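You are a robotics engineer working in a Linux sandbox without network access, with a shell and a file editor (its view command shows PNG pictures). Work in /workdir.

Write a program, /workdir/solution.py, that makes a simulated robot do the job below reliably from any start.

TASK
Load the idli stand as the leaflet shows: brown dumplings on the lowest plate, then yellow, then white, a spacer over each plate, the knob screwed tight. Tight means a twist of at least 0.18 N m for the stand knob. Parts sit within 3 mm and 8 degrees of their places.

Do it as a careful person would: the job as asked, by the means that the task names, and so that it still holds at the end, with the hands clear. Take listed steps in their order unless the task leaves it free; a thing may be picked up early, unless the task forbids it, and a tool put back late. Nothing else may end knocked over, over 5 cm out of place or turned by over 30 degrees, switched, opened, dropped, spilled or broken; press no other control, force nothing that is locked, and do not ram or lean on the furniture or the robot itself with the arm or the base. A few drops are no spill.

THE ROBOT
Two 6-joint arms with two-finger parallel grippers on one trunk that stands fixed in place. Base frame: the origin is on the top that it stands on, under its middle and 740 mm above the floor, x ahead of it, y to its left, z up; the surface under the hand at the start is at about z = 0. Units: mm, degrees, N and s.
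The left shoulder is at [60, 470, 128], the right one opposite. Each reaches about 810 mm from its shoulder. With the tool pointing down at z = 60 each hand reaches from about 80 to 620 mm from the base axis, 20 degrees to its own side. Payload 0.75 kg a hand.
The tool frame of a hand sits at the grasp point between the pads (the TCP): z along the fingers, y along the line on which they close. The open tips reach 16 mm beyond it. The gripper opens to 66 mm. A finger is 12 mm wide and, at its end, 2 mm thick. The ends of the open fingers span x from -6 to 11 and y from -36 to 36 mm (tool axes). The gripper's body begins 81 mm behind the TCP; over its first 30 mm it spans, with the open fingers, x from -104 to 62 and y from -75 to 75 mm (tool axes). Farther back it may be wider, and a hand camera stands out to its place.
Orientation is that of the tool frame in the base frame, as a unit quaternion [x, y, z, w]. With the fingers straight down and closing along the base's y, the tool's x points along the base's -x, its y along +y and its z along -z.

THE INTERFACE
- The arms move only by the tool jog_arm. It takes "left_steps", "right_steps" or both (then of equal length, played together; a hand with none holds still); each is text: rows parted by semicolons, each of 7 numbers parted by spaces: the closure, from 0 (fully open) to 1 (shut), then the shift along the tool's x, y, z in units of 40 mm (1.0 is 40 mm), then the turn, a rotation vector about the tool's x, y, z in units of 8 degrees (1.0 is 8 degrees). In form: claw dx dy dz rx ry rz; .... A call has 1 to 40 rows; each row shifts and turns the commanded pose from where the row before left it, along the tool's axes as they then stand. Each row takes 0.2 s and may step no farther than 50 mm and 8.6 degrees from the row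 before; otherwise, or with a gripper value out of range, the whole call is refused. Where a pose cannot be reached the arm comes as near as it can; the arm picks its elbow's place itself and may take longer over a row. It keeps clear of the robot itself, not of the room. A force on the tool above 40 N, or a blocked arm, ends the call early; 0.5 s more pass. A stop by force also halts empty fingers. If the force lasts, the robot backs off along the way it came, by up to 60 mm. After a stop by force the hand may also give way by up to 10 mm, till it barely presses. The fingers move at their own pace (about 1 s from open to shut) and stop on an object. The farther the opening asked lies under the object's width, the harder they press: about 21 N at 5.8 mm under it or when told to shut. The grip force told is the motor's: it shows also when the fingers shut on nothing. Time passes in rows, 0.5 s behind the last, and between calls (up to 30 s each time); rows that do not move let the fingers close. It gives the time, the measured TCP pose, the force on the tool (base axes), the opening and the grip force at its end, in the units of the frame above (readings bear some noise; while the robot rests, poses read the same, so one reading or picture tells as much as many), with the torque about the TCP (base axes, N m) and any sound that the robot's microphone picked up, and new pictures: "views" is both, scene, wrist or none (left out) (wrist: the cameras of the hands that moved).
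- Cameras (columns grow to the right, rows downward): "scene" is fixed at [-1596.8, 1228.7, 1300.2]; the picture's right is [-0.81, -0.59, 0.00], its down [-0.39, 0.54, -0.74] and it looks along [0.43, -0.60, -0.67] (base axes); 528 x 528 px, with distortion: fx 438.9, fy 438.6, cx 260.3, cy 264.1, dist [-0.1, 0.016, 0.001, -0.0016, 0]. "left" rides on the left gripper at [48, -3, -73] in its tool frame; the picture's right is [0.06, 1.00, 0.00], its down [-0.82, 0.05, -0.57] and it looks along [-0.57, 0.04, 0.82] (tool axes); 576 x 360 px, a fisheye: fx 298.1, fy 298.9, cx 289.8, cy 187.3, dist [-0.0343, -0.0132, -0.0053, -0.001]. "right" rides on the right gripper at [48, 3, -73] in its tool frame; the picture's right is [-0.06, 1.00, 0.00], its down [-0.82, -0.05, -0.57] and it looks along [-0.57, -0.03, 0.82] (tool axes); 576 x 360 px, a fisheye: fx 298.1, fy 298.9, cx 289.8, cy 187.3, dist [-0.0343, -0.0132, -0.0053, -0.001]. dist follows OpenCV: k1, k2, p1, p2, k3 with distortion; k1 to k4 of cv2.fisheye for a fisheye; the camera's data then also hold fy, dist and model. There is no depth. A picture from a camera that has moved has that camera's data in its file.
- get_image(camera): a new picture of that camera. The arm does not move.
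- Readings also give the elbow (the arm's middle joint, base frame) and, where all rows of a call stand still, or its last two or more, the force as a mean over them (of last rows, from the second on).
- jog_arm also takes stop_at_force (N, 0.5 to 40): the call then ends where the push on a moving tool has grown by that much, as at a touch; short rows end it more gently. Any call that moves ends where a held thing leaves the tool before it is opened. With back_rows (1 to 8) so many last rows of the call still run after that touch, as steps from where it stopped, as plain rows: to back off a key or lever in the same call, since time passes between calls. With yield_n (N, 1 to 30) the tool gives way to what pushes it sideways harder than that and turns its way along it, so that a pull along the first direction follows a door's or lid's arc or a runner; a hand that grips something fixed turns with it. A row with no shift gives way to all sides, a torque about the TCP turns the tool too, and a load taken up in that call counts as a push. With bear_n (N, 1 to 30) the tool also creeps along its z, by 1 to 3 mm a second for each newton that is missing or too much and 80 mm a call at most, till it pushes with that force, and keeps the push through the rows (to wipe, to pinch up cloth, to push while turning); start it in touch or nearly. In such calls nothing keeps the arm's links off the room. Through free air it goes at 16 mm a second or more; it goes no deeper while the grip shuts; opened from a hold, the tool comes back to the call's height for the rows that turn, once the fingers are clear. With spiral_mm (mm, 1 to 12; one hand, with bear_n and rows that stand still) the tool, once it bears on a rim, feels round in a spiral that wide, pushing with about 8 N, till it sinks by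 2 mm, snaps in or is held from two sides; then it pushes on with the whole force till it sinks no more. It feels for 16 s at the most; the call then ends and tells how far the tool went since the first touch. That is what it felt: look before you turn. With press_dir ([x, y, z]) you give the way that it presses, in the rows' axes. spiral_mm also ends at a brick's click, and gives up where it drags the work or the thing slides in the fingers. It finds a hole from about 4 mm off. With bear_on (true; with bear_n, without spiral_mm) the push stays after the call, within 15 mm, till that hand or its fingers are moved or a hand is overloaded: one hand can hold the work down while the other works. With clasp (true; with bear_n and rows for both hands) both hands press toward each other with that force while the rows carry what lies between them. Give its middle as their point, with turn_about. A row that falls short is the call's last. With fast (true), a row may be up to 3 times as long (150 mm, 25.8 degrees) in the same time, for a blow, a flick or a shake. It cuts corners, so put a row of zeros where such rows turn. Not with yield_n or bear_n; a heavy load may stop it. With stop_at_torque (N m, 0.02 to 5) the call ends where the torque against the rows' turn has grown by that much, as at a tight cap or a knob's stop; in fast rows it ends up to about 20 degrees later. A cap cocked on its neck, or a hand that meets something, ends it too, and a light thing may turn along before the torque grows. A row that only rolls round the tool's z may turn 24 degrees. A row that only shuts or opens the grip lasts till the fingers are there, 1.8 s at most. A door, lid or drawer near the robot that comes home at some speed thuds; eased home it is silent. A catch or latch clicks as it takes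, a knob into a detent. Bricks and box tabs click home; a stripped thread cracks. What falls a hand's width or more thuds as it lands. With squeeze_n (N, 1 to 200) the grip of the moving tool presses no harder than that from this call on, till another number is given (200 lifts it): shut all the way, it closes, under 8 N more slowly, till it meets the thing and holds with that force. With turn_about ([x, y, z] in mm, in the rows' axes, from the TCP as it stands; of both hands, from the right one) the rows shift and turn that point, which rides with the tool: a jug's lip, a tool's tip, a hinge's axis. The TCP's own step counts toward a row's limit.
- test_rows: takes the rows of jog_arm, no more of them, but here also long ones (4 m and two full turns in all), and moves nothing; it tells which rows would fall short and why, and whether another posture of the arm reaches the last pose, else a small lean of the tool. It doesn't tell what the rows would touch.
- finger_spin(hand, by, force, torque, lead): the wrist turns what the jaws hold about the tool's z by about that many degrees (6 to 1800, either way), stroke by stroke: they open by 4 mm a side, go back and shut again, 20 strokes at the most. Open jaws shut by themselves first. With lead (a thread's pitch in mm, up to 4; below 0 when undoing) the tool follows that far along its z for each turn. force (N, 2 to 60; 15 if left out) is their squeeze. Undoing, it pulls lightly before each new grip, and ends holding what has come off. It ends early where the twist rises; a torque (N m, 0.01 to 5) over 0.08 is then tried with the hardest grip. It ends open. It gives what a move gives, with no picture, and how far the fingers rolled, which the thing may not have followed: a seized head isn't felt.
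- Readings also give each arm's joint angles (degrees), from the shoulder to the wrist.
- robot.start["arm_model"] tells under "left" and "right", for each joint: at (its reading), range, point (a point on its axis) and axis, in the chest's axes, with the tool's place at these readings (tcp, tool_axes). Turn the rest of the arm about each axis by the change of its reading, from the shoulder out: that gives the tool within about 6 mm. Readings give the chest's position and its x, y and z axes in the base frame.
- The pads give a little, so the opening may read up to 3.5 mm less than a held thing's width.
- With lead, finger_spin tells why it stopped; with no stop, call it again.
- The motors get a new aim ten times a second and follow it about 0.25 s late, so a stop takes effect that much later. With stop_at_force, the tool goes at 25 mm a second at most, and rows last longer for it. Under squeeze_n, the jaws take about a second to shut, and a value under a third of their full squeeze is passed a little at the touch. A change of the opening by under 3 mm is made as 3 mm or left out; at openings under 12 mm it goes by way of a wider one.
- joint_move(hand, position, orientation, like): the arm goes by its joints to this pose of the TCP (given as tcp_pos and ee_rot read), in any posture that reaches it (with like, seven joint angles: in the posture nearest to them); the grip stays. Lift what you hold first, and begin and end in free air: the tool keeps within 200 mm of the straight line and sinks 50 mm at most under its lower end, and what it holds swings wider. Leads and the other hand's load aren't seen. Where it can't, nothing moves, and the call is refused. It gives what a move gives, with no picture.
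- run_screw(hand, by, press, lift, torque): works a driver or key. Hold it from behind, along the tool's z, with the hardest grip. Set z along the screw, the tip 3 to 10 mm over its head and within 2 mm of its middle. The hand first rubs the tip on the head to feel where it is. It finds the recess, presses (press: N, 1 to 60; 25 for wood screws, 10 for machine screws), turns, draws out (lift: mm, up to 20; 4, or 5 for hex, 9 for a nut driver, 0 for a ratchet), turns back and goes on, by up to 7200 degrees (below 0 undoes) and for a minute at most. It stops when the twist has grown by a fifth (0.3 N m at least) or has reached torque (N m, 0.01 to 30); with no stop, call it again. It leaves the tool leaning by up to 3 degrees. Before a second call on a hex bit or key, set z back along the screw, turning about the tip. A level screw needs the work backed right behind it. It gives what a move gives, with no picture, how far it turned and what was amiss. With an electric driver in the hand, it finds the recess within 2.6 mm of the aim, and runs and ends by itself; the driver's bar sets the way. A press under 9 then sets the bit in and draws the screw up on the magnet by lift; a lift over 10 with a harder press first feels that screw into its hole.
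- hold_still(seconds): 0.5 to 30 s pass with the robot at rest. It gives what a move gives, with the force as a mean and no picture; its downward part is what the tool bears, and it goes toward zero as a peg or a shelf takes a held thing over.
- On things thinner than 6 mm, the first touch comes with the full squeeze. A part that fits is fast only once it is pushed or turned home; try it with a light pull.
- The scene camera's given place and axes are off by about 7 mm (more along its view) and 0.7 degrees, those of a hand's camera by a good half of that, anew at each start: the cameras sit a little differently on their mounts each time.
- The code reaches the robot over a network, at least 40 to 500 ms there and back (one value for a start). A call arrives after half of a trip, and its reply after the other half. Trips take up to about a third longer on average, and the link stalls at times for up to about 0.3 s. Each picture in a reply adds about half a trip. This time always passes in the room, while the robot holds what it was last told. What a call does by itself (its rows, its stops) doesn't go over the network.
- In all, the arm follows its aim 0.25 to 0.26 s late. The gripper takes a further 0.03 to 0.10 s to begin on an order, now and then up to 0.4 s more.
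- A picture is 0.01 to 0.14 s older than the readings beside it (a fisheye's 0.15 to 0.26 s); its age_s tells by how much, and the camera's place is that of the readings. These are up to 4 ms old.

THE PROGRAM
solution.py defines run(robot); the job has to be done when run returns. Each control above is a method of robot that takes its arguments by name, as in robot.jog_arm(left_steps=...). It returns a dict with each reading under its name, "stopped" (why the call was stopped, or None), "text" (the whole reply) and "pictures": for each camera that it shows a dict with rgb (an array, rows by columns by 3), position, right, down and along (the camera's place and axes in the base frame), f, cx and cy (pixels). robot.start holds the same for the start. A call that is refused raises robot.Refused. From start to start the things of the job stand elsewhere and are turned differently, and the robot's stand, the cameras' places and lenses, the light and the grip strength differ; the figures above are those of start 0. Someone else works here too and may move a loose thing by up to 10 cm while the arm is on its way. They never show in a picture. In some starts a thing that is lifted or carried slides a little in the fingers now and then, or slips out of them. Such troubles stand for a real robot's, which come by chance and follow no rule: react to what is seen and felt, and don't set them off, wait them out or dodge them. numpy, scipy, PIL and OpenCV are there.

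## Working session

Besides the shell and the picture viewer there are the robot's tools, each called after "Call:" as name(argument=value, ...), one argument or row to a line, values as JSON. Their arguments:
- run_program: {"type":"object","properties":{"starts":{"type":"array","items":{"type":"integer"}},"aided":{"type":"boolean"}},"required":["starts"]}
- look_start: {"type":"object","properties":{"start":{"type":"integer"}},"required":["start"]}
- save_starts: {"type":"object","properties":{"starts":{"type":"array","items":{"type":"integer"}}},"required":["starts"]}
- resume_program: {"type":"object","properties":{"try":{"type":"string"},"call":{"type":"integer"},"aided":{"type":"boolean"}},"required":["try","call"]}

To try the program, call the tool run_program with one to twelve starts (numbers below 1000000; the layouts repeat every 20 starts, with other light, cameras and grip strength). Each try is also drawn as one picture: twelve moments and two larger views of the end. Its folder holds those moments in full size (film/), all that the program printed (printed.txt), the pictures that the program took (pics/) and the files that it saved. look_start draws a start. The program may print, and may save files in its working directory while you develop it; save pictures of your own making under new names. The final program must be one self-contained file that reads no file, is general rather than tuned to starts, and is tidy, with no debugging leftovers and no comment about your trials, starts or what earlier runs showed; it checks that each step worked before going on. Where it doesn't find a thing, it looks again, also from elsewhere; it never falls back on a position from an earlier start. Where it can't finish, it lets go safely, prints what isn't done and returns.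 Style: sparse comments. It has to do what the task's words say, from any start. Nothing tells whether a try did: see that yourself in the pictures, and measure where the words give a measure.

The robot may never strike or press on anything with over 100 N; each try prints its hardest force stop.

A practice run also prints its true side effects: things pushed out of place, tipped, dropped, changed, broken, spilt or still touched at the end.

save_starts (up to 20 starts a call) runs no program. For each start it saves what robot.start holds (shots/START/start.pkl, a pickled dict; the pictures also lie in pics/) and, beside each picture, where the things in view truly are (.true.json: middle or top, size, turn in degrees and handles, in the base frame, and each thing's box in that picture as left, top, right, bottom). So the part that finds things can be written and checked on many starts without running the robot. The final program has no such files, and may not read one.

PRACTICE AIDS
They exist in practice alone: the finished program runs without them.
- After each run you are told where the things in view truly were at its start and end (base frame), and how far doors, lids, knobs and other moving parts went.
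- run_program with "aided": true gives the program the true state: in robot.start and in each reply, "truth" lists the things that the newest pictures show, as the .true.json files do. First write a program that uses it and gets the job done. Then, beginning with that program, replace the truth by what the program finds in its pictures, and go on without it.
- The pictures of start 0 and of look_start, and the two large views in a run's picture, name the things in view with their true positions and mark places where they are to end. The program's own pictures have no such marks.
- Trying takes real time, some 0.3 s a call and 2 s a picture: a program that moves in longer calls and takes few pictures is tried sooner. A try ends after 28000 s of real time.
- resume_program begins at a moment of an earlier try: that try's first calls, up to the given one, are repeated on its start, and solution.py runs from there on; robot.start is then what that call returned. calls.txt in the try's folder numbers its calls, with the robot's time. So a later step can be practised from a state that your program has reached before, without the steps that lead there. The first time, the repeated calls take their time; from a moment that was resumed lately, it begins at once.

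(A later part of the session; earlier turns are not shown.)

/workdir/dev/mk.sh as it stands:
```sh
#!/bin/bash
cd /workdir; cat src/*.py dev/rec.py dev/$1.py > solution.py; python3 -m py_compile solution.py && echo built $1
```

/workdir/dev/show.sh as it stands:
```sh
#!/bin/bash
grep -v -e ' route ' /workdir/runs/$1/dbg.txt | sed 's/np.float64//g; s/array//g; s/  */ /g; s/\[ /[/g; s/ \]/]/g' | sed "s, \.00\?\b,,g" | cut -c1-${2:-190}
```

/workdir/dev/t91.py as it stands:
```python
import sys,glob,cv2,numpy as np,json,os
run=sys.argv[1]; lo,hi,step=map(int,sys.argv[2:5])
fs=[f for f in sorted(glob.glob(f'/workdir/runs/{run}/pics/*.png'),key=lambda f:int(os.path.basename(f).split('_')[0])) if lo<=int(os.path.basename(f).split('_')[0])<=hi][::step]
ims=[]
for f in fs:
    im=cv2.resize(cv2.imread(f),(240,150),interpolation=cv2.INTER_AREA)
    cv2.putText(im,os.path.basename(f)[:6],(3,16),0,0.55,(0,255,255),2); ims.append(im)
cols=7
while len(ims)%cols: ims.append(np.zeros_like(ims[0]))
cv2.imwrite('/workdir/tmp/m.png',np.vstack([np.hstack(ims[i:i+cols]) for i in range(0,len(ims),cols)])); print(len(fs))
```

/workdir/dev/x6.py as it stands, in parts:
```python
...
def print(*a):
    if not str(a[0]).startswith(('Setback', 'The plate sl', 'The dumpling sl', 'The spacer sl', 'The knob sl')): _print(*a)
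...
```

View /workdir/tmp/m.png

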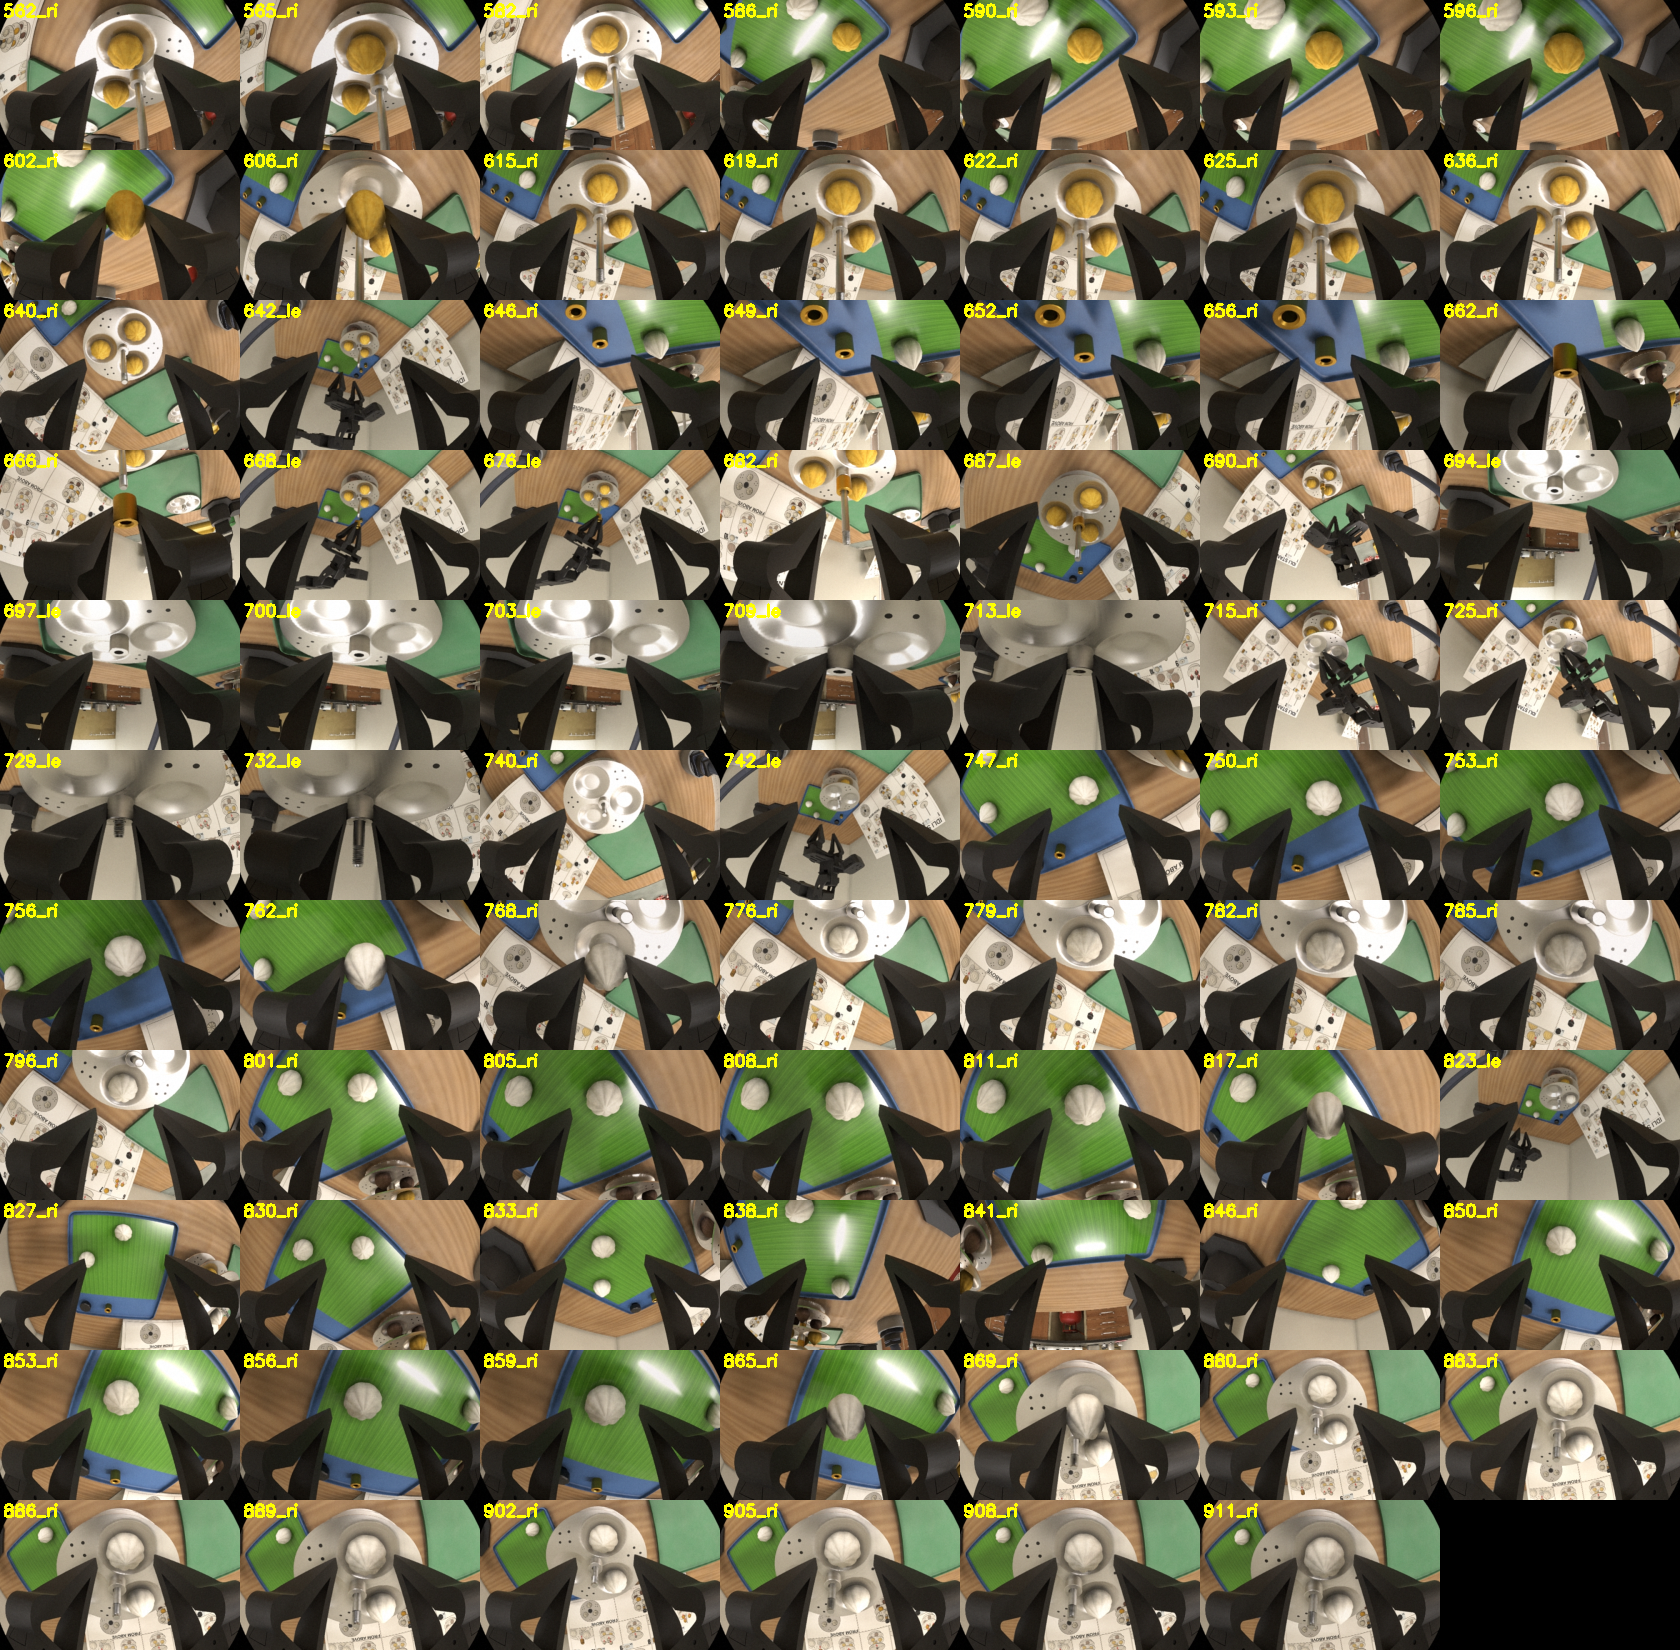

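```bash
cd /workdir && cat > tmp/probe.py <<'EOF'
import numpy as np
def run(robot):
    T = {}
    for cam in ("scene", "left", "right"):
        for t in robot.get_image(camera=cam).get("truth") or []:
            T[(t["name"], tuple(t["centre"]))] = t
    P = [t for t in T.values() if "plate" in t["name"]]
    for t in P: print("plate", t["centre"], t["yaw"], t["tilt"])
    for t in T.values():
        if "dumpl" in t["name"] and t["centre"][2] > 35:
            for p in P:
                if abs(p["centre"][2] + 8 - t["centre"][2]) < 4:
                    a = np.radians(p["yaw"] + 150 + 120 * np.arange(3))
                    e = np.c_[t["centre"][0] - p["centre"][0] - 41 * np.cos(a), t["centre"][1] - p["centre"][1] - 41 * np.sin(a)]
                    print(t["name"], t["centre"], t["tilt"], e[np.hypot(*e.T).argmin()].round(1))
EOF
cp tmp/probe.py solution.py; cat dev/res.sh
```

```text
#!/bin/bash
# res.sh RUN CALL 'python code using job'
cd /workdir; python3 - "$@" <<'P'
import sys,pickle,base64
run,call=sys.argv[1],int(sys.argv[2]); code=sys.argv[3] if len(sys.argv)>3 else 'job.work(); job.retire()'
blob=base64.b64encode(pickle.load(open(f'runs/{run}/snaps.pkl','rb'))[call]).decode()
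body='\n'.join('    '+l for l in code.split('\n'))
open('dev/xr.py','w').write(f'def _go(r):\n    job = restore(r, "{blob}", {call})\n{body}\ndef run(robot): dev_run(robot, _go)\n')
P
dev/mk.sh xr
```

Call:
resume_program(
  try="055_start409",
  call=687,
  aided=true,
)

```text
start 409: the program ran to its end; ended at 965 s after 3 calls; force stops 0; side effects: none; picture: runs/057_start409/film.png
truly, at the start (base frame, mm): idli stand middle [319.0, -24.0, 92.0], turned -109.0 degrees; idli plate middle [249.0, 163.0, 18.0], turned -90.0 degrees; brass spacer middle [425.0, -183.0, 15.0], turned -90.0 degrees; brown dumpling middle [218.0, -200.0, 23.0], turned -90.0 degrees; brown dumpling middle [287.0, -275.0, 23.0], turned -90.0 degrees; brown dumpling middle [356.0, -350.0, 23.0], turned -90.0 degrees; idli plate middle [249.0, 327.0, 18.0], turned -90.0 degrees; brass spacer middle [425.0, -238.0, 15.0], turned -90.0 degrees; yellow dumpling middle [287.0, -200.0, 23.0], turned -90.0 degrees; yellow dumpling middle [356.0, -275.0, 23.0], turned -90.0 degrees; yellow dumpling middle [218.0, -350.0, 23.0], turned -90.0 degrees; idli plate middle [391.0, 245.0, 18.0], turned -90.0 degrees; brass spacer middle [425.0, -293.0, 15.0], turned -90.0 degrees; white dumpling middle [356.0, -200.0, 23.0], turned -90.0 degrees; white dumpling middle [218.0, -275.0, 23.0], turned -90.0 degrees; white dumpling middle [287.0, -350.0, 23.0], turned -90.0 degrees
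truly, at the end (base frame, mm): idli stand middle [302.0, -62.0, 92.0], turned -109.0 degrees; idli plate middle [301.0, -62.0, 34.0], turned -4.0 degrees; brown dumpling middle [267.0, -40.0, 42.0], turned -30.0 degrees; idli plate middle [302.0, -63.0, 134.0], turned -2.0 degrees; yellow dumpling middle [303.0, -22.0, 92.0], turned 148.0 degrees; yellow dumpling middle [265.0, -80.0, 92.0], turned 176.0 degrees; idli plate middle [301.0, -62.0, 84.0], turned -62.0 degrees; brass spacer middle [425.0, -293.0, 15.0], turned -90.0 degrees; white dumpling middle [356.0, -200.0, 23.0], turned -90.0 degrees; white dumpling middle [218.0, -275.0, 23.0], turned -90.0 degrees; white dumpling middle [287.0, -350.0, 23.0], turned -90.0 degrees; stand knob middle [425.0, -358.0, 16.0], turned -90.0 degrees; blue tray middle [320.0, -275.0, 7.0], turned -90.0 degrees; leaflet middle [571.0, -35.0, 133.0], turned -90.0 degrees; green tray middle [320.0, 245.0, 7.0], turned -90.0 degrees
plate [301.0, -62.0, 34.0] -4.0 0
plate [302.0, -63.0, 134.0] -2.0 0
plate [301.0, -62.0, 84.0] -62.0 0
brown dumpling [337.0, -44.0, 42.0] 0 [-0.9  0. ]
brown dumpling [267.0, -40.0, 42.0] 0 [-0.  -0.9]
brown dumpling [299.0, -103.0, 42.0] 0 [ 0.9 -0.1]
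yellow dumpling [303.0, -22.0, 92.0] 0 [ 0.6 -1. ]
yellow dumpling [336.0, -84.0, 92.0] 0 [ 0.2 -0.3]
yellow dumpling [265.0, -80.0, 92.0] 0 [0.2 1.2]
```

```bash
cd /workdir && cp tmp/final_v3.py tmp/final_v3.bak; ls runs/055_start409/pics/*.png | sed 's/.*\///' | sort -n | tail -2; sed -n '680,690p' runs/055_start409/calls.txt; cat > dev/t92.py <<'EOF'
import sys,glob,os
run=sys.argv[1]; lo=int(sys.argv[2])
calls=[l.split() for l in open(f'/workdir/runs/{run}/calls.txt')]
pics=[os.path.basename(f)[:-4] for f in sorted(glob.glob(f'/workdir/runs/{run}/pics/*.png'),key=lambda f:int(os.path.basename(f).split('_')[0])) if not os.path.basename(f).startswith('000')]
it=iter(pics)
print(' '.join(f'{c[0]}@{c[1]}={p[:-4] if p.endswith("ight") else p[:-3]}' for c in calls if c[3]=='get_image' for p in [next(it)] if int(c[0])>=lo))
EOF
python3 dev/t92.py 055_start409 880; python3 dev/t91.py 055_start409 1040 2000 1
```

```text
1416_left.png
1419_right.png
680 955.3 s jog_arm
681 956.6 s jog_arm
682 959.0 s jog_arm
683 960.2 s hold_still
684 960.4 s get_image
685 961.8 s hold_still
686 962.0 s get_image
687 963.8 s jog_arm
688 969.0 s jog_arm
689 970.5 s jog_arm
690 971.7 s hold_still
890@1255.5=951_r 896@1274.4=957_r 901@1282.3=962_l 907@1299.1=969_r 912@1307.6=974_r 916@1317.3=978_r 920@1324.7=982_r 923@1328.9=985_r 926@1333.2=988_r 929@1340.3=991_r 933@1345.7=995_r 936@1349.2=998_r 939@1352.3=1001_r 942@1355.4=1004_r 948@1364.3=1011_r 952@1370.4=1015_r 960@1380.6=1023_r 963@1384.1=1026_r 966@1387.3=1029_r 969@1390.4=1032_r 980@1405.4=1043_r 984@1410.0=1047_r 986@1411.7=1049_l 990@1417.8=1053_r 993@1421.2=1056_r 996@1424.3=1059_r 999@1427.4=1062_r 1005@1435.2=1069_r 1009@1442.0=1073_r 1011@1443.7=1075_l 1019@1452.7=1083_l 1026@1461.7=1090_r 1030@1467.3=1094_r 1032@1469.0=1096_l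 1036@1474.8=1100_r 1039@1478.3=1103_r 1042@1481.4=1106_r 1045@1484.5=1109_r 1053@1494.7=1117_r 1057@1501.8=1121_r 1059@1503.4=1123_l 1075@1520.2=1140_l 1083@1538.7=1148_r 1087@1546.8=1152_r 1175@1735.8=1242_r 1179@1741.4=1246_r 1218@1799.3=1286_r 1220@1801.0=1288_l 1224@1807.2=1292_r 1227@1810.7=1295_r 1230@1813.8=1298_r 1233@1816.9=1301_r 1243@1831.8=1311_r 1246@1835.2=1314_r 1249@1838.4=1317_r 1252@1841.5=1320_r 1263@1858.0=1331_r 1268@1866.9=1337_r 1271@1870.3=1340_r 1274@1873.5=1343_r 1277@1876.6=1346_r 1291@1894.2=1360_r 1296@1901.9=1365_r 1299@1905.4=1368_r 1302@1908.5=1371_r 1305@1911.6=1374_r 1317@1927.6=1386_r 1320@1931.0=1389_r 1323@1934.1=1392_r 1326@1937.4=1395_r 1340@1956.8=1409_r 1344@1961.5=1413_r 1346@1963.1=1416_l 1349@1966.7=1419_r
54
```

View /workdir/tmp/m.png

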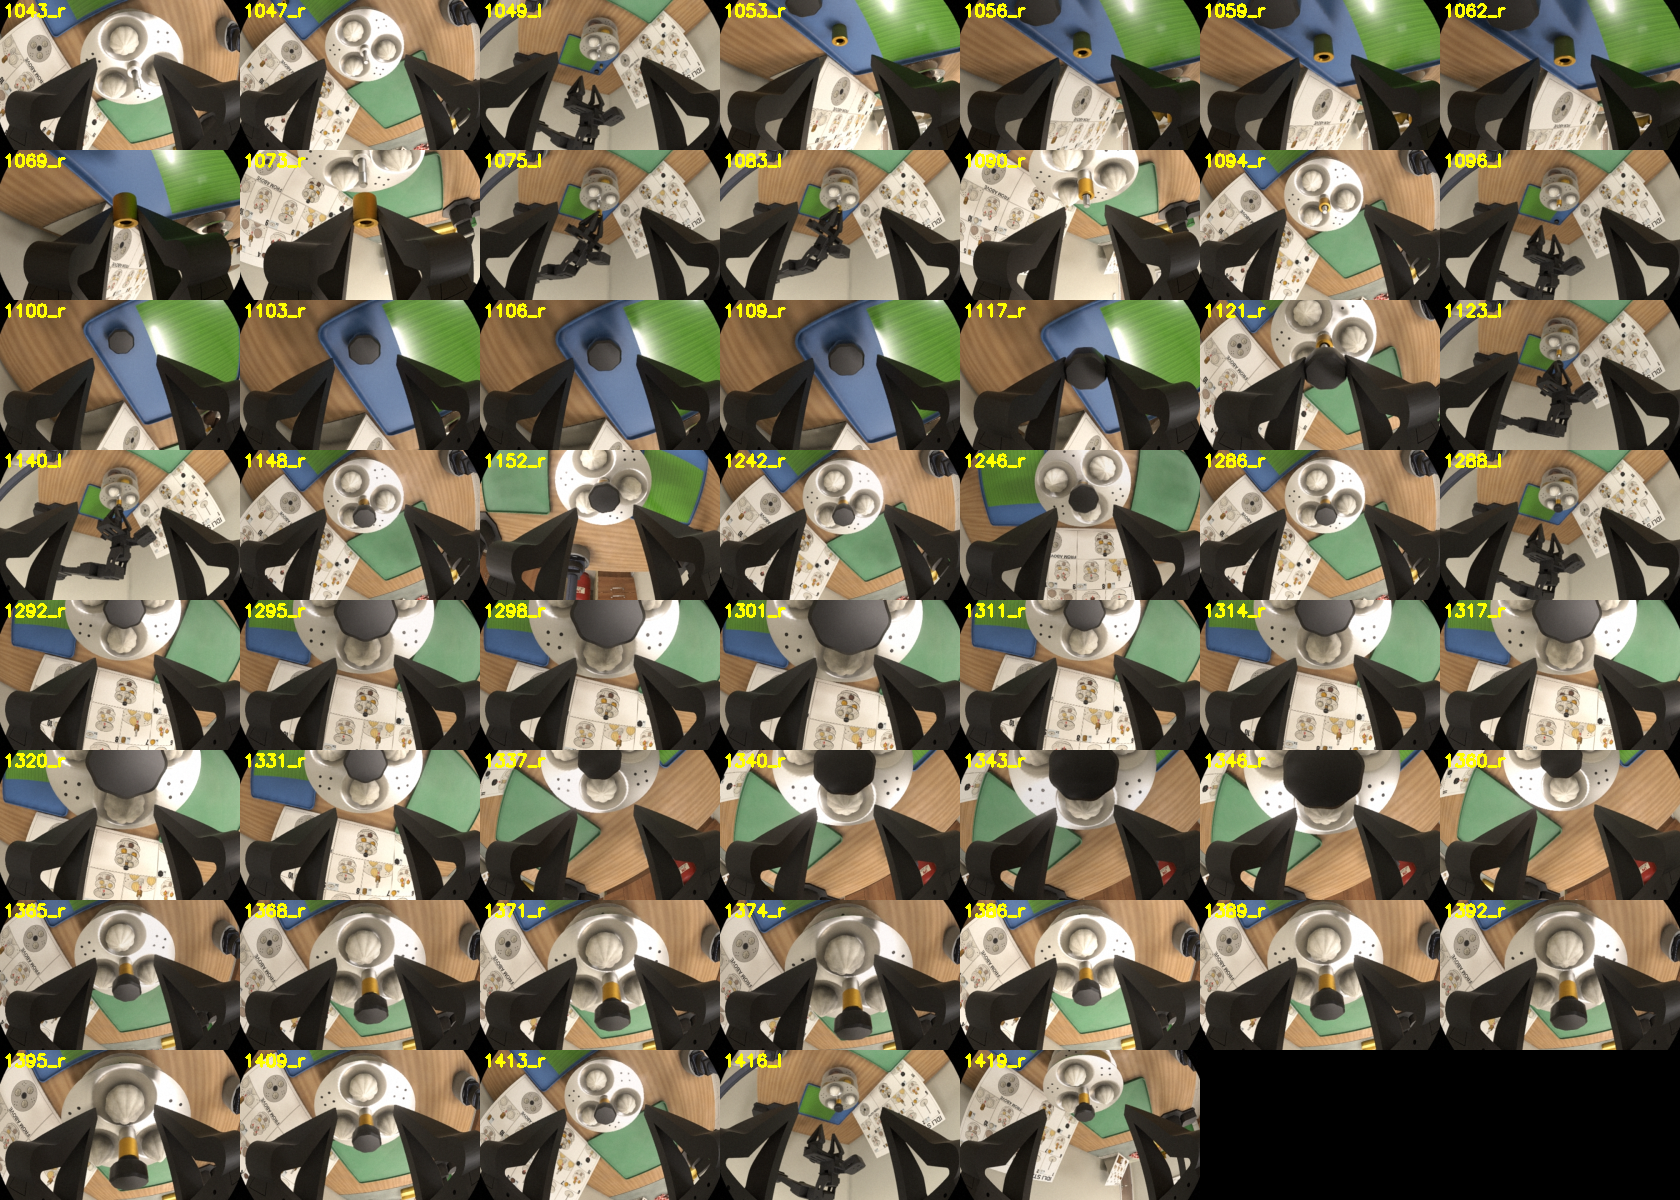

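Call:
resume_program(
  try="055_start409",
  call=1175,
  aided=true,
)

```text
start 409: the program ran to its end; ended at 1737 s after 3 calls; force stops 0; side effects: none; picture: runs/058_start409/film.png
truly, at the start (base frame, mm): idli stand middle [319.0, -24.0, 92.0], turned -109.0 degrees; idli plate middle [249.0, 163.0, 18.0], turned -90.0 degrees; brass spacer middle [425.0, -183.0, 15.0], turned -90.0 degrees; brown dumpling middle [218.0, -200.0, 23.0], turned -90.0 degrees; brown dumpling middle [287.0, -275.0, 23.0], turned -90.0 degrees; brown dumpling middle [356.0, -350.0, 23.0], turned -90.0 degrees; idli plate middle [249.0, 327.0, 18.0], turned -90.0 degrees; brass spacer middle [425.0, -238.0, 15.0], turned -90.0 degrees; yellow dumpling middle [287.0, -200.0, 23.0], turned -90.0 degrees; yellow dumpling middle [356.0, -275.0, 23.0], turned -90.0 degrees; yellow dumpling middle [218.0, -350.0, 23.0], turned -90.0 degrees; idli plate middle [391.0, 245.0, 18.0], turned -90.0 degrees; brass spacer middle [425.0, -293.0, 15.0], turned -90.0 degrees; white dumpling middle [356.0, -200.0, 23.0], turned -90.0 degrees; white dumpling middle [218.0, -275.0, 23.0], turned -90.0 degrees; white dumpling middle [287.0, -350.0, 23.0], turned -90.0 degrees
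truly, at the end (base frame, mm): idli stand middle [303.0, -66.0, 92.0], turned -118.0 degrees; idli plate middle [302.0, -66.0, 34.0], turned -13.0 degrees; brown dumpling middle [272.0, -39.0, 42.0], turned -39.0 degrees; idli plate middle [303.0, -65.0, 134.0], turned -12.0 degrees; yellow dumpling middle [311.0, -26.0, 91.0], turned 139.0 degrees; yellow dumpling middle [264.0, -77.0, 91.0], turned 167.0 degrees; idli plate middle [302.0, -65.0, 84.0], turned -71.0 degrees; brass spacer middle [302.0, -65.0, 159.0], turned -105.0 degrees; white dumpling middle [343.0, -54.0, 141.0], turned -25.0 degrees; white dumpling middle [294.0, -105.0, 141.0], turned -130.0 degrees; white dumpling middle [274.0, -38.0, 141.0], turned -129.0 degrees; stand knob middle [303.0, -66.0, 181.0], turned -126.0 degrees; green tray middle [320.0, 245.0, 7.0], turned -90.0 degrees; blue tray middle [320.0, -275.0, 7.0], turned -90.0 degrees; leaflet middle [571.0, -35.0, 133.0], turned -90.0 degrees
plate [302.0, -66.0, 34.0] -13.0 0
plate [303.0, -65.0, 134.0] -12.0 0
plate [302.0, -65.0, 84.0] -71.0 0
brown dumpling [272.0, -39.0, 42.0] 0 [-0. -1.]
yellow dumpling [311.0, -26.0, 91.0] 0 [ 1.2 -1.2]
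yellow dumpling [264.0, -77.0, 91.0] 0 [0.8 1.3]
white dumpling [343.0, -54.0, 141.0] 0 [ 1.  -1.7]
white dumpling [294.0, -105.0, 141.0] 0 [-0.5  0.1]
white dumpling [274.0, -38.0, 141.0] 0 [ 1.5 -0.4]
```

```bash
cd /workdir && sed -n '1175,1221p' runs/055_start409/calls.txt | awk '{printf "%s@%s:%s ", $1,$2,substr($4,1,1)}'; echo; dev/show.sh 056_start409 | awk '$1>=1085 && $1<=1127' | cut -c1-150; cat src/b_arm.py
```

```text
1175@1735.8:g 1176@1737.3:j 1177@1740.0:j 1178@1741.2:h 1179@1741.4:g 1180@1743.5:j 1181@1744.4:j 1182@1745.4:j 1183@1746.4:j 1184@1747.4:j 1185@1749.3:j 1186@1750.2:j 1187@1751.1:j 1188@1752.0:j 1189@1753.0:j 1190@1753.9:j 1191@1755.3:j 1192@1756.7:j 1193@1758.4:j 1194@1761.9:j 1195@1764.6:j 1196@1767.6:j 1197@1768.6:j 1198@1769.5:j 1199@1770.5:j 1200@1771.4:j 1201@1772.3:j 1202@1773.3:j 1203@1774.2:j 1204@1775.1:j 1205@1776.0:j 1206@1777.0:j 1207@1777.9:j 1208@1779.2:j 1209@1781.6:j 1210@1783.7:j 1211@1784.6:j 1212@1786.5:j 1213@1789.3:j 1214@1791.0:j 1215@1796.6:j 1216@1797.8:j 1217@1799.1:h 1218@1799.3:g 1219@1800.8:h 1220@1801.0:g 1221@1802.7:j 
1087 1602.8 friction 0.07
1088 1604.8 settle right [0.58 1.59 -2.67]
1094 1610.3 settled 6
1095 1611.6 knob grip 30.60 [0.87 -0.09 0.12] [301.25 -61.9 190.62]
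1099 1621.1 settle left [1.17 -0.21 0.43]
1099 1621.1 settled 0
1100 1624.1 press [5.15 -6.91 29.75] [0.7, -1.9, 18.2]
1101 1625.0 wrench 0.14 30.60 42.52 [-0.21 -0.4 -0.1]
1102 1626.0 wrench 0.21 30.60 50.25 [-0.11 -0.5 -0.2]
1103 1627.0 wrench 0.17 30.60 58.56 [-0.21 -0.61 -0.21]
1104 1627.9 wrench 0.18 30.60 66.60 [-0.31 -0.71 -0.21]
1105 1628.9 wrench 0.11 29.70 74.45 [-1.61 -0.5 -0.38]
1106 1629.8 wrench 0.23 29.70 82.19 [-1.21 -0.5 -0.39]
1107 1630.8 wrench 0.27 29.50 90.50 [-1.21 -0.51 -0.4]
1108 1631.7 wrench 0.22 29.50 98.30 [-1.11 -0.51 -0.4]
1109 1632.8 wrench 0.33 29.50 106.05 [-1.11 -0.51 -0.4]
1110 1633.8 wrench 0.32 29.50 114.28 [-1.11 -0.51 -0.3]
1111 1634.7 wrench 0.33 29.50 122.00 [-1.21 -0.61 -0.3]
1112 1635.6 wrench 0.34 29.50 130.24 [-1.21 -0.61 -0.3]
1113 1636.6 wrench 0.35 29.50 137.88 [-1.21 -0.61 -0.3]
1118 1645.4 SNAP 1118 17
1124 1657.1 sight right plate [-0.54 -0.59 0.] 0.70 1.00 72.82 11 -0.40 T(0.2 0.5 0.0 y0 t0)
1126 1658.8 sight left plate [0.78 -0.01 0.] 0.62 1.00 72.94 9 0.15 T(-0.7 0.5 0.0 y0 t0)
1126 1658.8 inspect [0.8 0.78 0.] 0.55 0.66 white off 1.1 0.8 z 141 tilt 0
1126 1658.8 inspect [1.14 -0.51 0.] 0.66 0.83 white off 1.0 0.0 z 141 tilt 0
1126 1658.8 inspect [0.8 -0.02 0.] 0.90 1.00 white off -0.0 0.2 z 141 tilt 0
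1126 1658.8 choose right dumpling 15.50 15.50 15.00 15.00 0


# ---------------------------------------------------------------- arms

FULL_OPEN = 66.1
RAISE = np.array([0, 0, 1.0, 0, 0])
# A step that the soft arm can make into a dumpling without denting it, and a lag that friction doesn't explain.
STEP, LAG = 9.5, 7.0
FRICTION = np.radians([0.24, 0.48, 0.36, 0.03, 0.02, 0.16])


class Arm:
    """One arm. A stance is the tool's true x, y, z, heading and pitch, with the jaws level."""

    def __init__(self, robot, side):
        self.robot, self.side = robot, side
        self.errors = np.zeros(len(DOUBT))
        self.closure, self.hold, self.barred = 0.0, None, []
        self.note(robot.start)
        self.restart()

    def note(self, reply):
        self.reply = reply
        self.read_p = np.array(reply[self.side + "_tcp_pos"], float)
        self.read_R = Rotation.from_quat(reply[self.side + "_ee_rot"]).as_matrix()
        self.q = inverse(self.side, self.read_p, self.read_R)
        self.width = float(reply[self.side + "_gripper_width"])

    def restart(self):
        self.command, self.goal, self.way = self.q, self.q, np.zeros(6)

    def pose(self, q=None):
        return true_pose(self.side, self.q if q is None else q, self.errors)

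    def joints(self, stances):
        """The joint readings at which the tool truly has these stances."""
        stances = np.asarray(stances, float)
        q = ideal = inverse(self.side, stances[..., :3], facing(stances[..., 3], stances[..., 4]))
        for _ in range(4):
            q = q + wrap(ideal - inverse(self.side, *self.pose(q)), 2 * np.pi)
        return q

    def stance(self):
        p, R = self.pose(self.goal)
        swing = np.degrees(self.goal[0])
        heading = swing + wrap(bearing(R[:, 1]) - 90 - swing)
        return np.r_[p, heading, np.degrees(np.arctan2(R[:, 2] @ level(heading), -R[2, 2]))]

    def line(self, start, end):
        return self.joints(np.linspace(start, end, int(norm((end - start) * [1, 1, 1, 2.5, 2.5]) / 9) + 2))

    def steps(self, commands):
        p, R = forward(self.side, commands)[:2]
        back = np.swapaxes(R[:-1], 1, 2)
        shifts = np.einsum("nij,nj->ni", back, np.diff(p, axis=0))
        return np.c_[shifts / 40, Rotation.from_matrix(back @ R[1:]).as_rotvec(degrees=True) / 8]

    def send(self, commands, **options):
        """Play joint commands as rows of tool steps."""
        commands = np.vstack([self.command, commands])
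        steps = self.steps(commands)
        pieces = (np.maximum(norm(steps[:, :3], axis=1) / 1.2, norm(steps[:, 3:], axis=1) / 1.03) + 1).astype(int)
        commands = np.vstack([np.linspace(a, b, n + 1)[1:] for a, b, n in zip(commands, commands[1:], pieces)])
        for first in range(0, len(commands), 40):
            part = np.vstack([self.command, commands[first:first + 40]])
            rows = "; ".join(" ".join("%.5f" % v for v in (self.closure, *step)) for step in self.steps(part))
            self.note(self.robot.jog_arm(**{self.side + "_steps": rows}, **options))
            self.command = part[-1]
            short = any(key.startswith(self.side + " hand out of reach") for key in self.reply)
            if self.reply["stopped"] or short:
                reason = self.reply["stopped"] or "out of reach"
                dbg('HALT', reason, [self.reply[k] for k in self.reply if 'reach' in k])
                if short or "arm on" in reason:
                    self.barred.append(self.q)
                self.note(self.robot.hold_still(seconds=0.5))
                self.restart()
                raise Trouble("the %s hand was stopped: %s" % (self.side, reason))

    def follow(self, path, speed):
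        """Run along joint waypoints, easing in and out and leading each joint by its friction."""
        path = np.vstack([self.goal, path])
        steps = self.steps(path)
        length = np.r_[0, np.cumsum(np.maximum(40 * norm(steps[:, :3], axis=1), 40 * norm(steps[:, 3:], axis=1)) + 1e-6)]
        count = int(np.ceil(length[-1] / (0.2 * speed))) + 2
        pace = np.minimum(np.minimum(np.arange(1, count + 1) / 2, np.arange(count, 0, -1) / 2.5), 1)
        at = np.cumsum(pace) / pace.sum() * length[-1]
        points = np.stack([np.interp(at, length, path[:, j]) for j in range(6)], 1)
        ways = np.clip(np.diff(np.vstack([path[0], points]), axis=0) * LEVER / 0.05, -1, 1)
        self.goal, self.way = path[-1], ways[-1]
        self.send(points + FRICTION * ways)

    def go(self, stance, speed=100.0, free=True):
        path = self.line(self.stance(), np.array(stance, float))[1:]
        if np.abs(np.diff(np.vstack([self.goal, path]), axis=0)).max() > 0.6 or path[-1, 2] < 0.15:
            raise Trouble("the %s arm can't make a straight move" % self.side)
        self.follow(path, speed)
        if free:
            self.learn(np.abs(self.way) > 0.9, 0.5)

    def creep(self, stance):
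        """Go straight on by short steps, and break off before the tool presses hard on anything in its way."""
        start = self.stance()
        back = (start - stance)[:3]
        for step in np.linspace(start, stance, int(norm(back) / STEP) + 2)[1:]:
            self.go(step, 45, free=False)
            dbg('creep', self.side, self.miss() @ unit(back), self.miss())
            if self.miss() @ unit(back) > LAG:
                raise Trouble("something is in the way of the %s hand" % self.side)
            self.learn(np.abs(self.way) > 0.9, 0.5)

    def learn(self, moved, gain):
        """The commanded pose and the load aren't told: infer their offset from where the joints came to rest."""
        lag = self.q - self.command
        self.command = self.command + gain * np.where(moved, lag + FRICTION * self.way, lag - np.clip(lag, -FRICTION, FRICTION))

    def miss(self):
        return self.pose()[0] - self.pose(self.goal)[0]

    def settle(self, tolerance, slack=1.0):
        """Work the joints through their friction till the tool is at the goal; its height may be off by the slack."""
        stance, pressed = self.stance(), 0.0
        dbg('settle', self.side, self.miss())
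        for k in range(11):
            self.goal = self.joints(stance + np.clip(self.pose()[0][2] - stance[2], -slack, slack) * RAISE)
            if norm(self.miss()) < tolerance * (1 + 0.1 * k) and norm(self.pose()[1] - self.pose(self.goal)[1]) < 0.022:
                dbg('settled', k)
                return
            if pressed + self.miss()[2] > STEP + 2:
                raise Trouble("something holds the %s hand up" % self.side)
            pressed += 0.4 * self.miss()[2]
            dbg('pressed', pressed / 0.4, k) if pressed > 4 else None
            error = self.goal - self.q
            active = np.abs(error) * LEVER > 0.5 * tolerance
            self.way = np.where(active, np.sign(error), 0)
            self.send((self.goal + FRICTION * self.way)[None])
            self.learn(active, 0.4)

    def roll(self, angle):
        """Turn the wrist alone; gives the twist about the vertical that it then feels."""
        step = np.radians([0, 0, 0, 0, 0, angle])
        self.goal = self.goal + step
        self.send(self.command + np.linspace(0 * step, step, int(abs(angle) / 8.2) + 2)[1:])
        return self.reply[self.side + "_moment"][2]

    def grip(self, opening, squeeze=200):
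        self.closure = float(np.clip(1 - opening / FULL_OPEN, 0, 1))
        self.send(self.command[None], squeeze_n=squeeze)

    def look(self):
        self.note(self.robot.hold_still(seconds=0.5))
        return View(self, self.robot.get_image(camera=self.side)["pictures"][self.side])
```

Call:
resume_program(
  try="055_start409",
  call=1207,
  aided=true,
)

```text
start 409: the program ran to its end; ended at 1779 s after 3 calls; force stops 0; side effects: steamer plate1 is still touched; steamer knob is still touched; picture: runs/059_start409/film.png
truly, at the start (base frame, mm): idli stand middle [319.0, -24.0, 92.0], turned -109.0 degrees; idli plate middle [249.0, 163.0, 18.0], turned -90.0 degrees; brass spacer middle [425.0, -183.0, 15.0], turned -90.0 degrees; brown dumpling middle [218.0, -200.0, 23.0], turned -90.0 degrees; brown dumpling middle [287.0, -275.0, 23.0], turned -90.0 degrees; brown dumpling middle [356.0, -350.0, 23.0], turned -90.0 degrees; idli plate middle [249.0, 327.0, 18.0], turned -90.0 degrees; brass spacer middle [425.0, -238.0, 15.0], turned -90.0 degrees; yellow dumpling middle [287.0, -200.0, 23.0], turned -90.0 degrees; yellow dumpling middle [356.0, -275.0, 23.0], turned -90.0 degrees; yellow dumpling middle [218.0, -350.0, 23.0], turned -90.0 degrees; idli plate middle [391.0, 245.0, 18.0], turned -90.0 degrees; brass spacer middle [425.0, -293.0, 15.0], turned -90.0 degrees; white dumpling middle [356.0, -200.0, 23.0], turned -90.0 degrees; white dumpling middle [218.0, -275.0, 23.0], turned -90.0 degrees; white dumpling middle [287.0, -350.0, 23.0], turned -90.0 degrees
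truly, at the end (base frame, mm): idli stand middle [302.0, -66.0, 92.0], turned -118.0 degrees; idli plate middle [302.0, -66.0, 34.0], turned -13.0 degrees; brown dumpling middle [340.0, -53.0, 42.0], turned -148.0 degrees; brown dumpling middle [272.0, -39.0, 41.0], turned -39.0 degrees; idli plate middle [302.0, -66.0, 134.0], turned -13.0 degrees; brass spacer middle [302.0, -67.0, 109.0], turned -108.0 degrees; yellow dumpling middle [310.0, -27.0, 91.0], turned 139.0 degrees; yellow dumpling middle [332.0, -93.0, 91.0], turned -10.0 degrees; yellow dumpling middle [263.0, -77.0, 91.0], turned 167.0 degrees; idli plate middle [302.0, -66.0, 84.0], turned -72.0 degrees; brass spacer middle [302.0, -66.0, 159.0], turned -107.0 degrees; white dumpling middle [343.0, -55.0, 141.0], turned -26.0 degrees; white dumpling middle [292.0, -106.0, 141.0], turned -131.0 degrees; white dumpling middle [273.0, -39.0, 141.0], turned -130.0 degrees; stand knob middle [302.0, -66.0, 181.0], turned 150.0 degrees; leaflet middle [571.0, -35.0, 133.0], turned -90.0 degrees
plate [302.0, -66.0, 34.0] -13.0 0
plate [302.0, -66.0, 134.0] -13.0 0
plate [302.0, -66.0, 84.0] -72.0 0
brown dumpling [272.0, -39.0, 41.0] 0 [-0. -1.]
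yellow dumpling [310.0, -27.0, 91.0] 0 [-0.5 -1.1]
yellow dumpling [263.0, -77.0, 91.0] 0 [-0.   1.7]
white dumpling [343.0, -55.0, 141.0] 0 [ 1.8 -1. ]
white dumpling [292.0, -106.0, 141.0] 0 [-0.8 -0.1]
white dumpling [273.0, -39.0, 141.0] 0 [ 1. -1.]
brown dumpling [340.0, -53.0, 42.0] 0 [-1.2  1. ]
yellow dumpling [332.0, -93.0, 91.0] 0 [-0.5  0.4]
```

Call:
resume_program(
  try="055_start409",
  call=1218,
  aided=true,
)

```text
start 409: the program ran to its end; ended at 1801 s after 3 calls; force stops 0; side effects: none; picture: runs/060_start409/film.png
truly, at the start (base frame, mm): idli stand middle [319.0, -24.0, 92.0], turned -109.0 degrees; idli plate middle [249.0, 163.0, 18.0], turned -90.0 degrees; brass spacer middle [425.0, -183.0, 15.0], turned -90.0 degrees; brown dumpling middle [218.0, -200.0, 23.0], turned -90.0 degrees; brown dumpling middle [287.0, -275.0, 23.0], turned -90.0 degrees; brown dumpling middle [356.0, -350.0, 23.0], turned -90.0 degrees; idli plate middle [249.0, 327.0, 18.0], turned -90.0 degrees; brass spacer middle [425.0, -238.0, 15.0], turned -90.0 degrees; yellow dumpling middle [287.0, -200.0, 23.0], turned -90.0 degrees; yellow dumpling middle [356.0, -275.0, 23.0], turned -90.0 degrees; yellow dumpling middle [218.0, -350.0, 23.0], turned -90.0 degrees; idli plate middle [391.0, 245.0, 18.0], turned -90.0 degrees; brass spacer middle [425.0, -293.0, 15.0], turned -90.0 degrees; white dumpling middle [356.0, -200.0, 23.0], turned -90.0 degrees; white dumpling middle [218.0, -275.0, 23.0], turned -90.0 degrees; white dumpling middle [287.0, -350.0, 23.0], turned -90.0 degrees
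truly, at the end (base frame, mm): idli stand middle [302.0, -66.0, 92.0], turned -118.0 degrees; idli plate middle [302.0, -66.0, 34.0], turned -13.0 degrees; brown dumpling middle [272.0, -39.0, 41.0], turned -39.0 degrees; idli plate middle [302.0, -66.0, 134.0], turned -13.0 degrees; yellow dumpling middle [311.0, -27.0, 91.0], turned 139.0 degrees; yellow dumpling middle [263.0, -77.0, 91.0], turned 167.0 degrees; idli plate middle [302.0, -66.0, 84.0], turned -72.0 degrees; brass spacer middle [302.0, -66.0, 159.0], turned -106.0 degrees; white dumpling middle [343.0, -55.0, 141.0], turned -26.0 degrees; white dumpling middle [292.0, -106.0, 141.0], turned -131.0 degrees; white dumpling middle [274.0, -39.0, 141.0], turned -130.0 degrees; stand knob middle [302.0, -66.0, 181.0], turned 150.0 degrees; blue tray middle [320.0, -275.0, 7.0], turned -90.0 degrees; leaflet middle [571.0, -35.0, 133.0], turned -90.0 degrees; green tray middle [320.0, 245.0, 7.0], turned -90.0 degrees
plate [302.0, -66.0, 34.0] -13.0 0
plate [302.0, -66.0, 134.0] -13.0 0
plate [302.0, -66.0, 84.0] -72.0 0
brown dumpling [340.0, -53.0, 42.0] 0 [-1.2  1. ]
brown dumpling [272.0, -39.0, 41.0] 0 [-0. -1.]
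yellow dumpling [311.0, -27.0, 91.0] 0 [ 0.5 -1.1]
yellow dumpling [333.0, -93.0, 92.0] 0 [0.5 0.4]
yellow dumpling [263.0, -77.0, 91.0] 0 [-0.   1.7]
white dumpling [343.0, -55.0, 141.0] 0 [ 1.8 -1. ]
white dumpling [292.0, -106.0, 141.0] 0 [-0.8 -0.1]
white dumpling [274.0, -39.0, 141.0] 0 [ 2. -1.]
```

Call:
resume_program(
  try="055_start409",
  call=1263,
  aided=true,
)

```text
start 409: the program ran to its end; ended at 1859 s after 3 calls; force stops 0; side effects: none; picture: runs/061_start409/film.png
truly, at the start (base frame, mm): idli stand middle [319.0, -24.0, 92.0], turned -109.0 degrees; idli plate middle [249.0, 163.0, 18.0], turned -90.0 degrees; brass spacer middle [425.0, -183.0, 15.0], turned -90.0 degrees; brown dumpling middle [218.0, -200.0, 23.0], turned -90.0 degrees; brown dumpling middle [287.0, -275.0, 23.0], turned -90.0 degrees; brown dumpling middle [356.0, -350.0, 23.0], turned -90.0 degrees; idli plate middle [249.0, 327.0, 18.0], turned -90.0 degrees; brass spacer middle [425.0, -238.0, 15.0], turned -90.0 degrees; yellow dumpling middle [287.0, -200.0, 23.0], turned -90.0 degrees; yellow dumpling middle [356.0, -275.0, 23.0], turned -90.0 degrees; yellow dumpling middle [218.0, -350.0, 23.0], turned -90.0 degrees; idli plate middle [391.0, 245.0, 18.0], turned -90.0 degrees; brass spacer middle [425.0, -293.0, 15.0], turned -90.0 degrees; white dumpling middle [356.0, -200.0, 23.0], turned -90.0 degrees; white dumpling middle [218.0, -275.0, 23.0], turned -90.0 degrees; white dumpling middle [287.0, -350.0, 23.0], turned -90.0 degrees
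truly, at the end (base frame, mm): idli stand middle [303.0, -66.0, 92.0], turned -118.0 degrees; idli plate middle [302.0, -66.0, 34.0], turned -13.0 degrees; brown dumpling middle [272.0, -39.0, 41.0], turned -39.0 degrees; idli plate middle [302.0, -66.0, 134.0], turned -13.0 degrees; yellow dumpling middle [313.0, -26.0, 91.0], turned 139.0 degrees; yellow dumpling middle [266.0, -77.0, 91.0], turned 167.0 degrees; idli plate middle [302.0, -66.0, 84.0], turned -72.0 degrees; brass spacer middle [302.0, -66.0, 159.0], turned -106.0 degrees; white dumpling middle [342.0, -53.0, 141.0], turned -25.0 degrees; white dumpling middle [297.0, -105.0, 141.0], turned -131.0 degrees; white dumpling middle [276.0, -38.0, 141.0], turned -130.0 degrees; stand knob middle [303.0, -66.0, 181.0], turned 150.0 degrees; leaflet middle [571.0, -35.0, 133.0], turned -90.0 degrees; blue tray middle [320.0, -275.0, 7.0], turned -90.0 degrees; green tray middle [320.0, 245.0, 7.0], turned -90.0 degrees
plate [302.0, -66.0, 34.0] -13.0 0
plate [302.0, -66.0, 134.0] -13.0 0
plate [302.0, -66.0, 84.0] -72.0 0
brown dumpling [272.0, -39.0, 41.0] 0 [-0. -1.]
yellow dumpling [313.0, -26.0, 91.0] 0 [ 2.5 -0.1]
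yellow dumpling [266.0, -77.0, 91.0] 0 [3.  1.7]
white dumpling [342.0, -53.0, 141.0] 0 [0.8 1. ]
white dumpling [297.0, -105.0, 141.0] 0 [4.2 0.9]
white dumpling [276.0, -38.0, 141.0] 0 [4. 0.]
```

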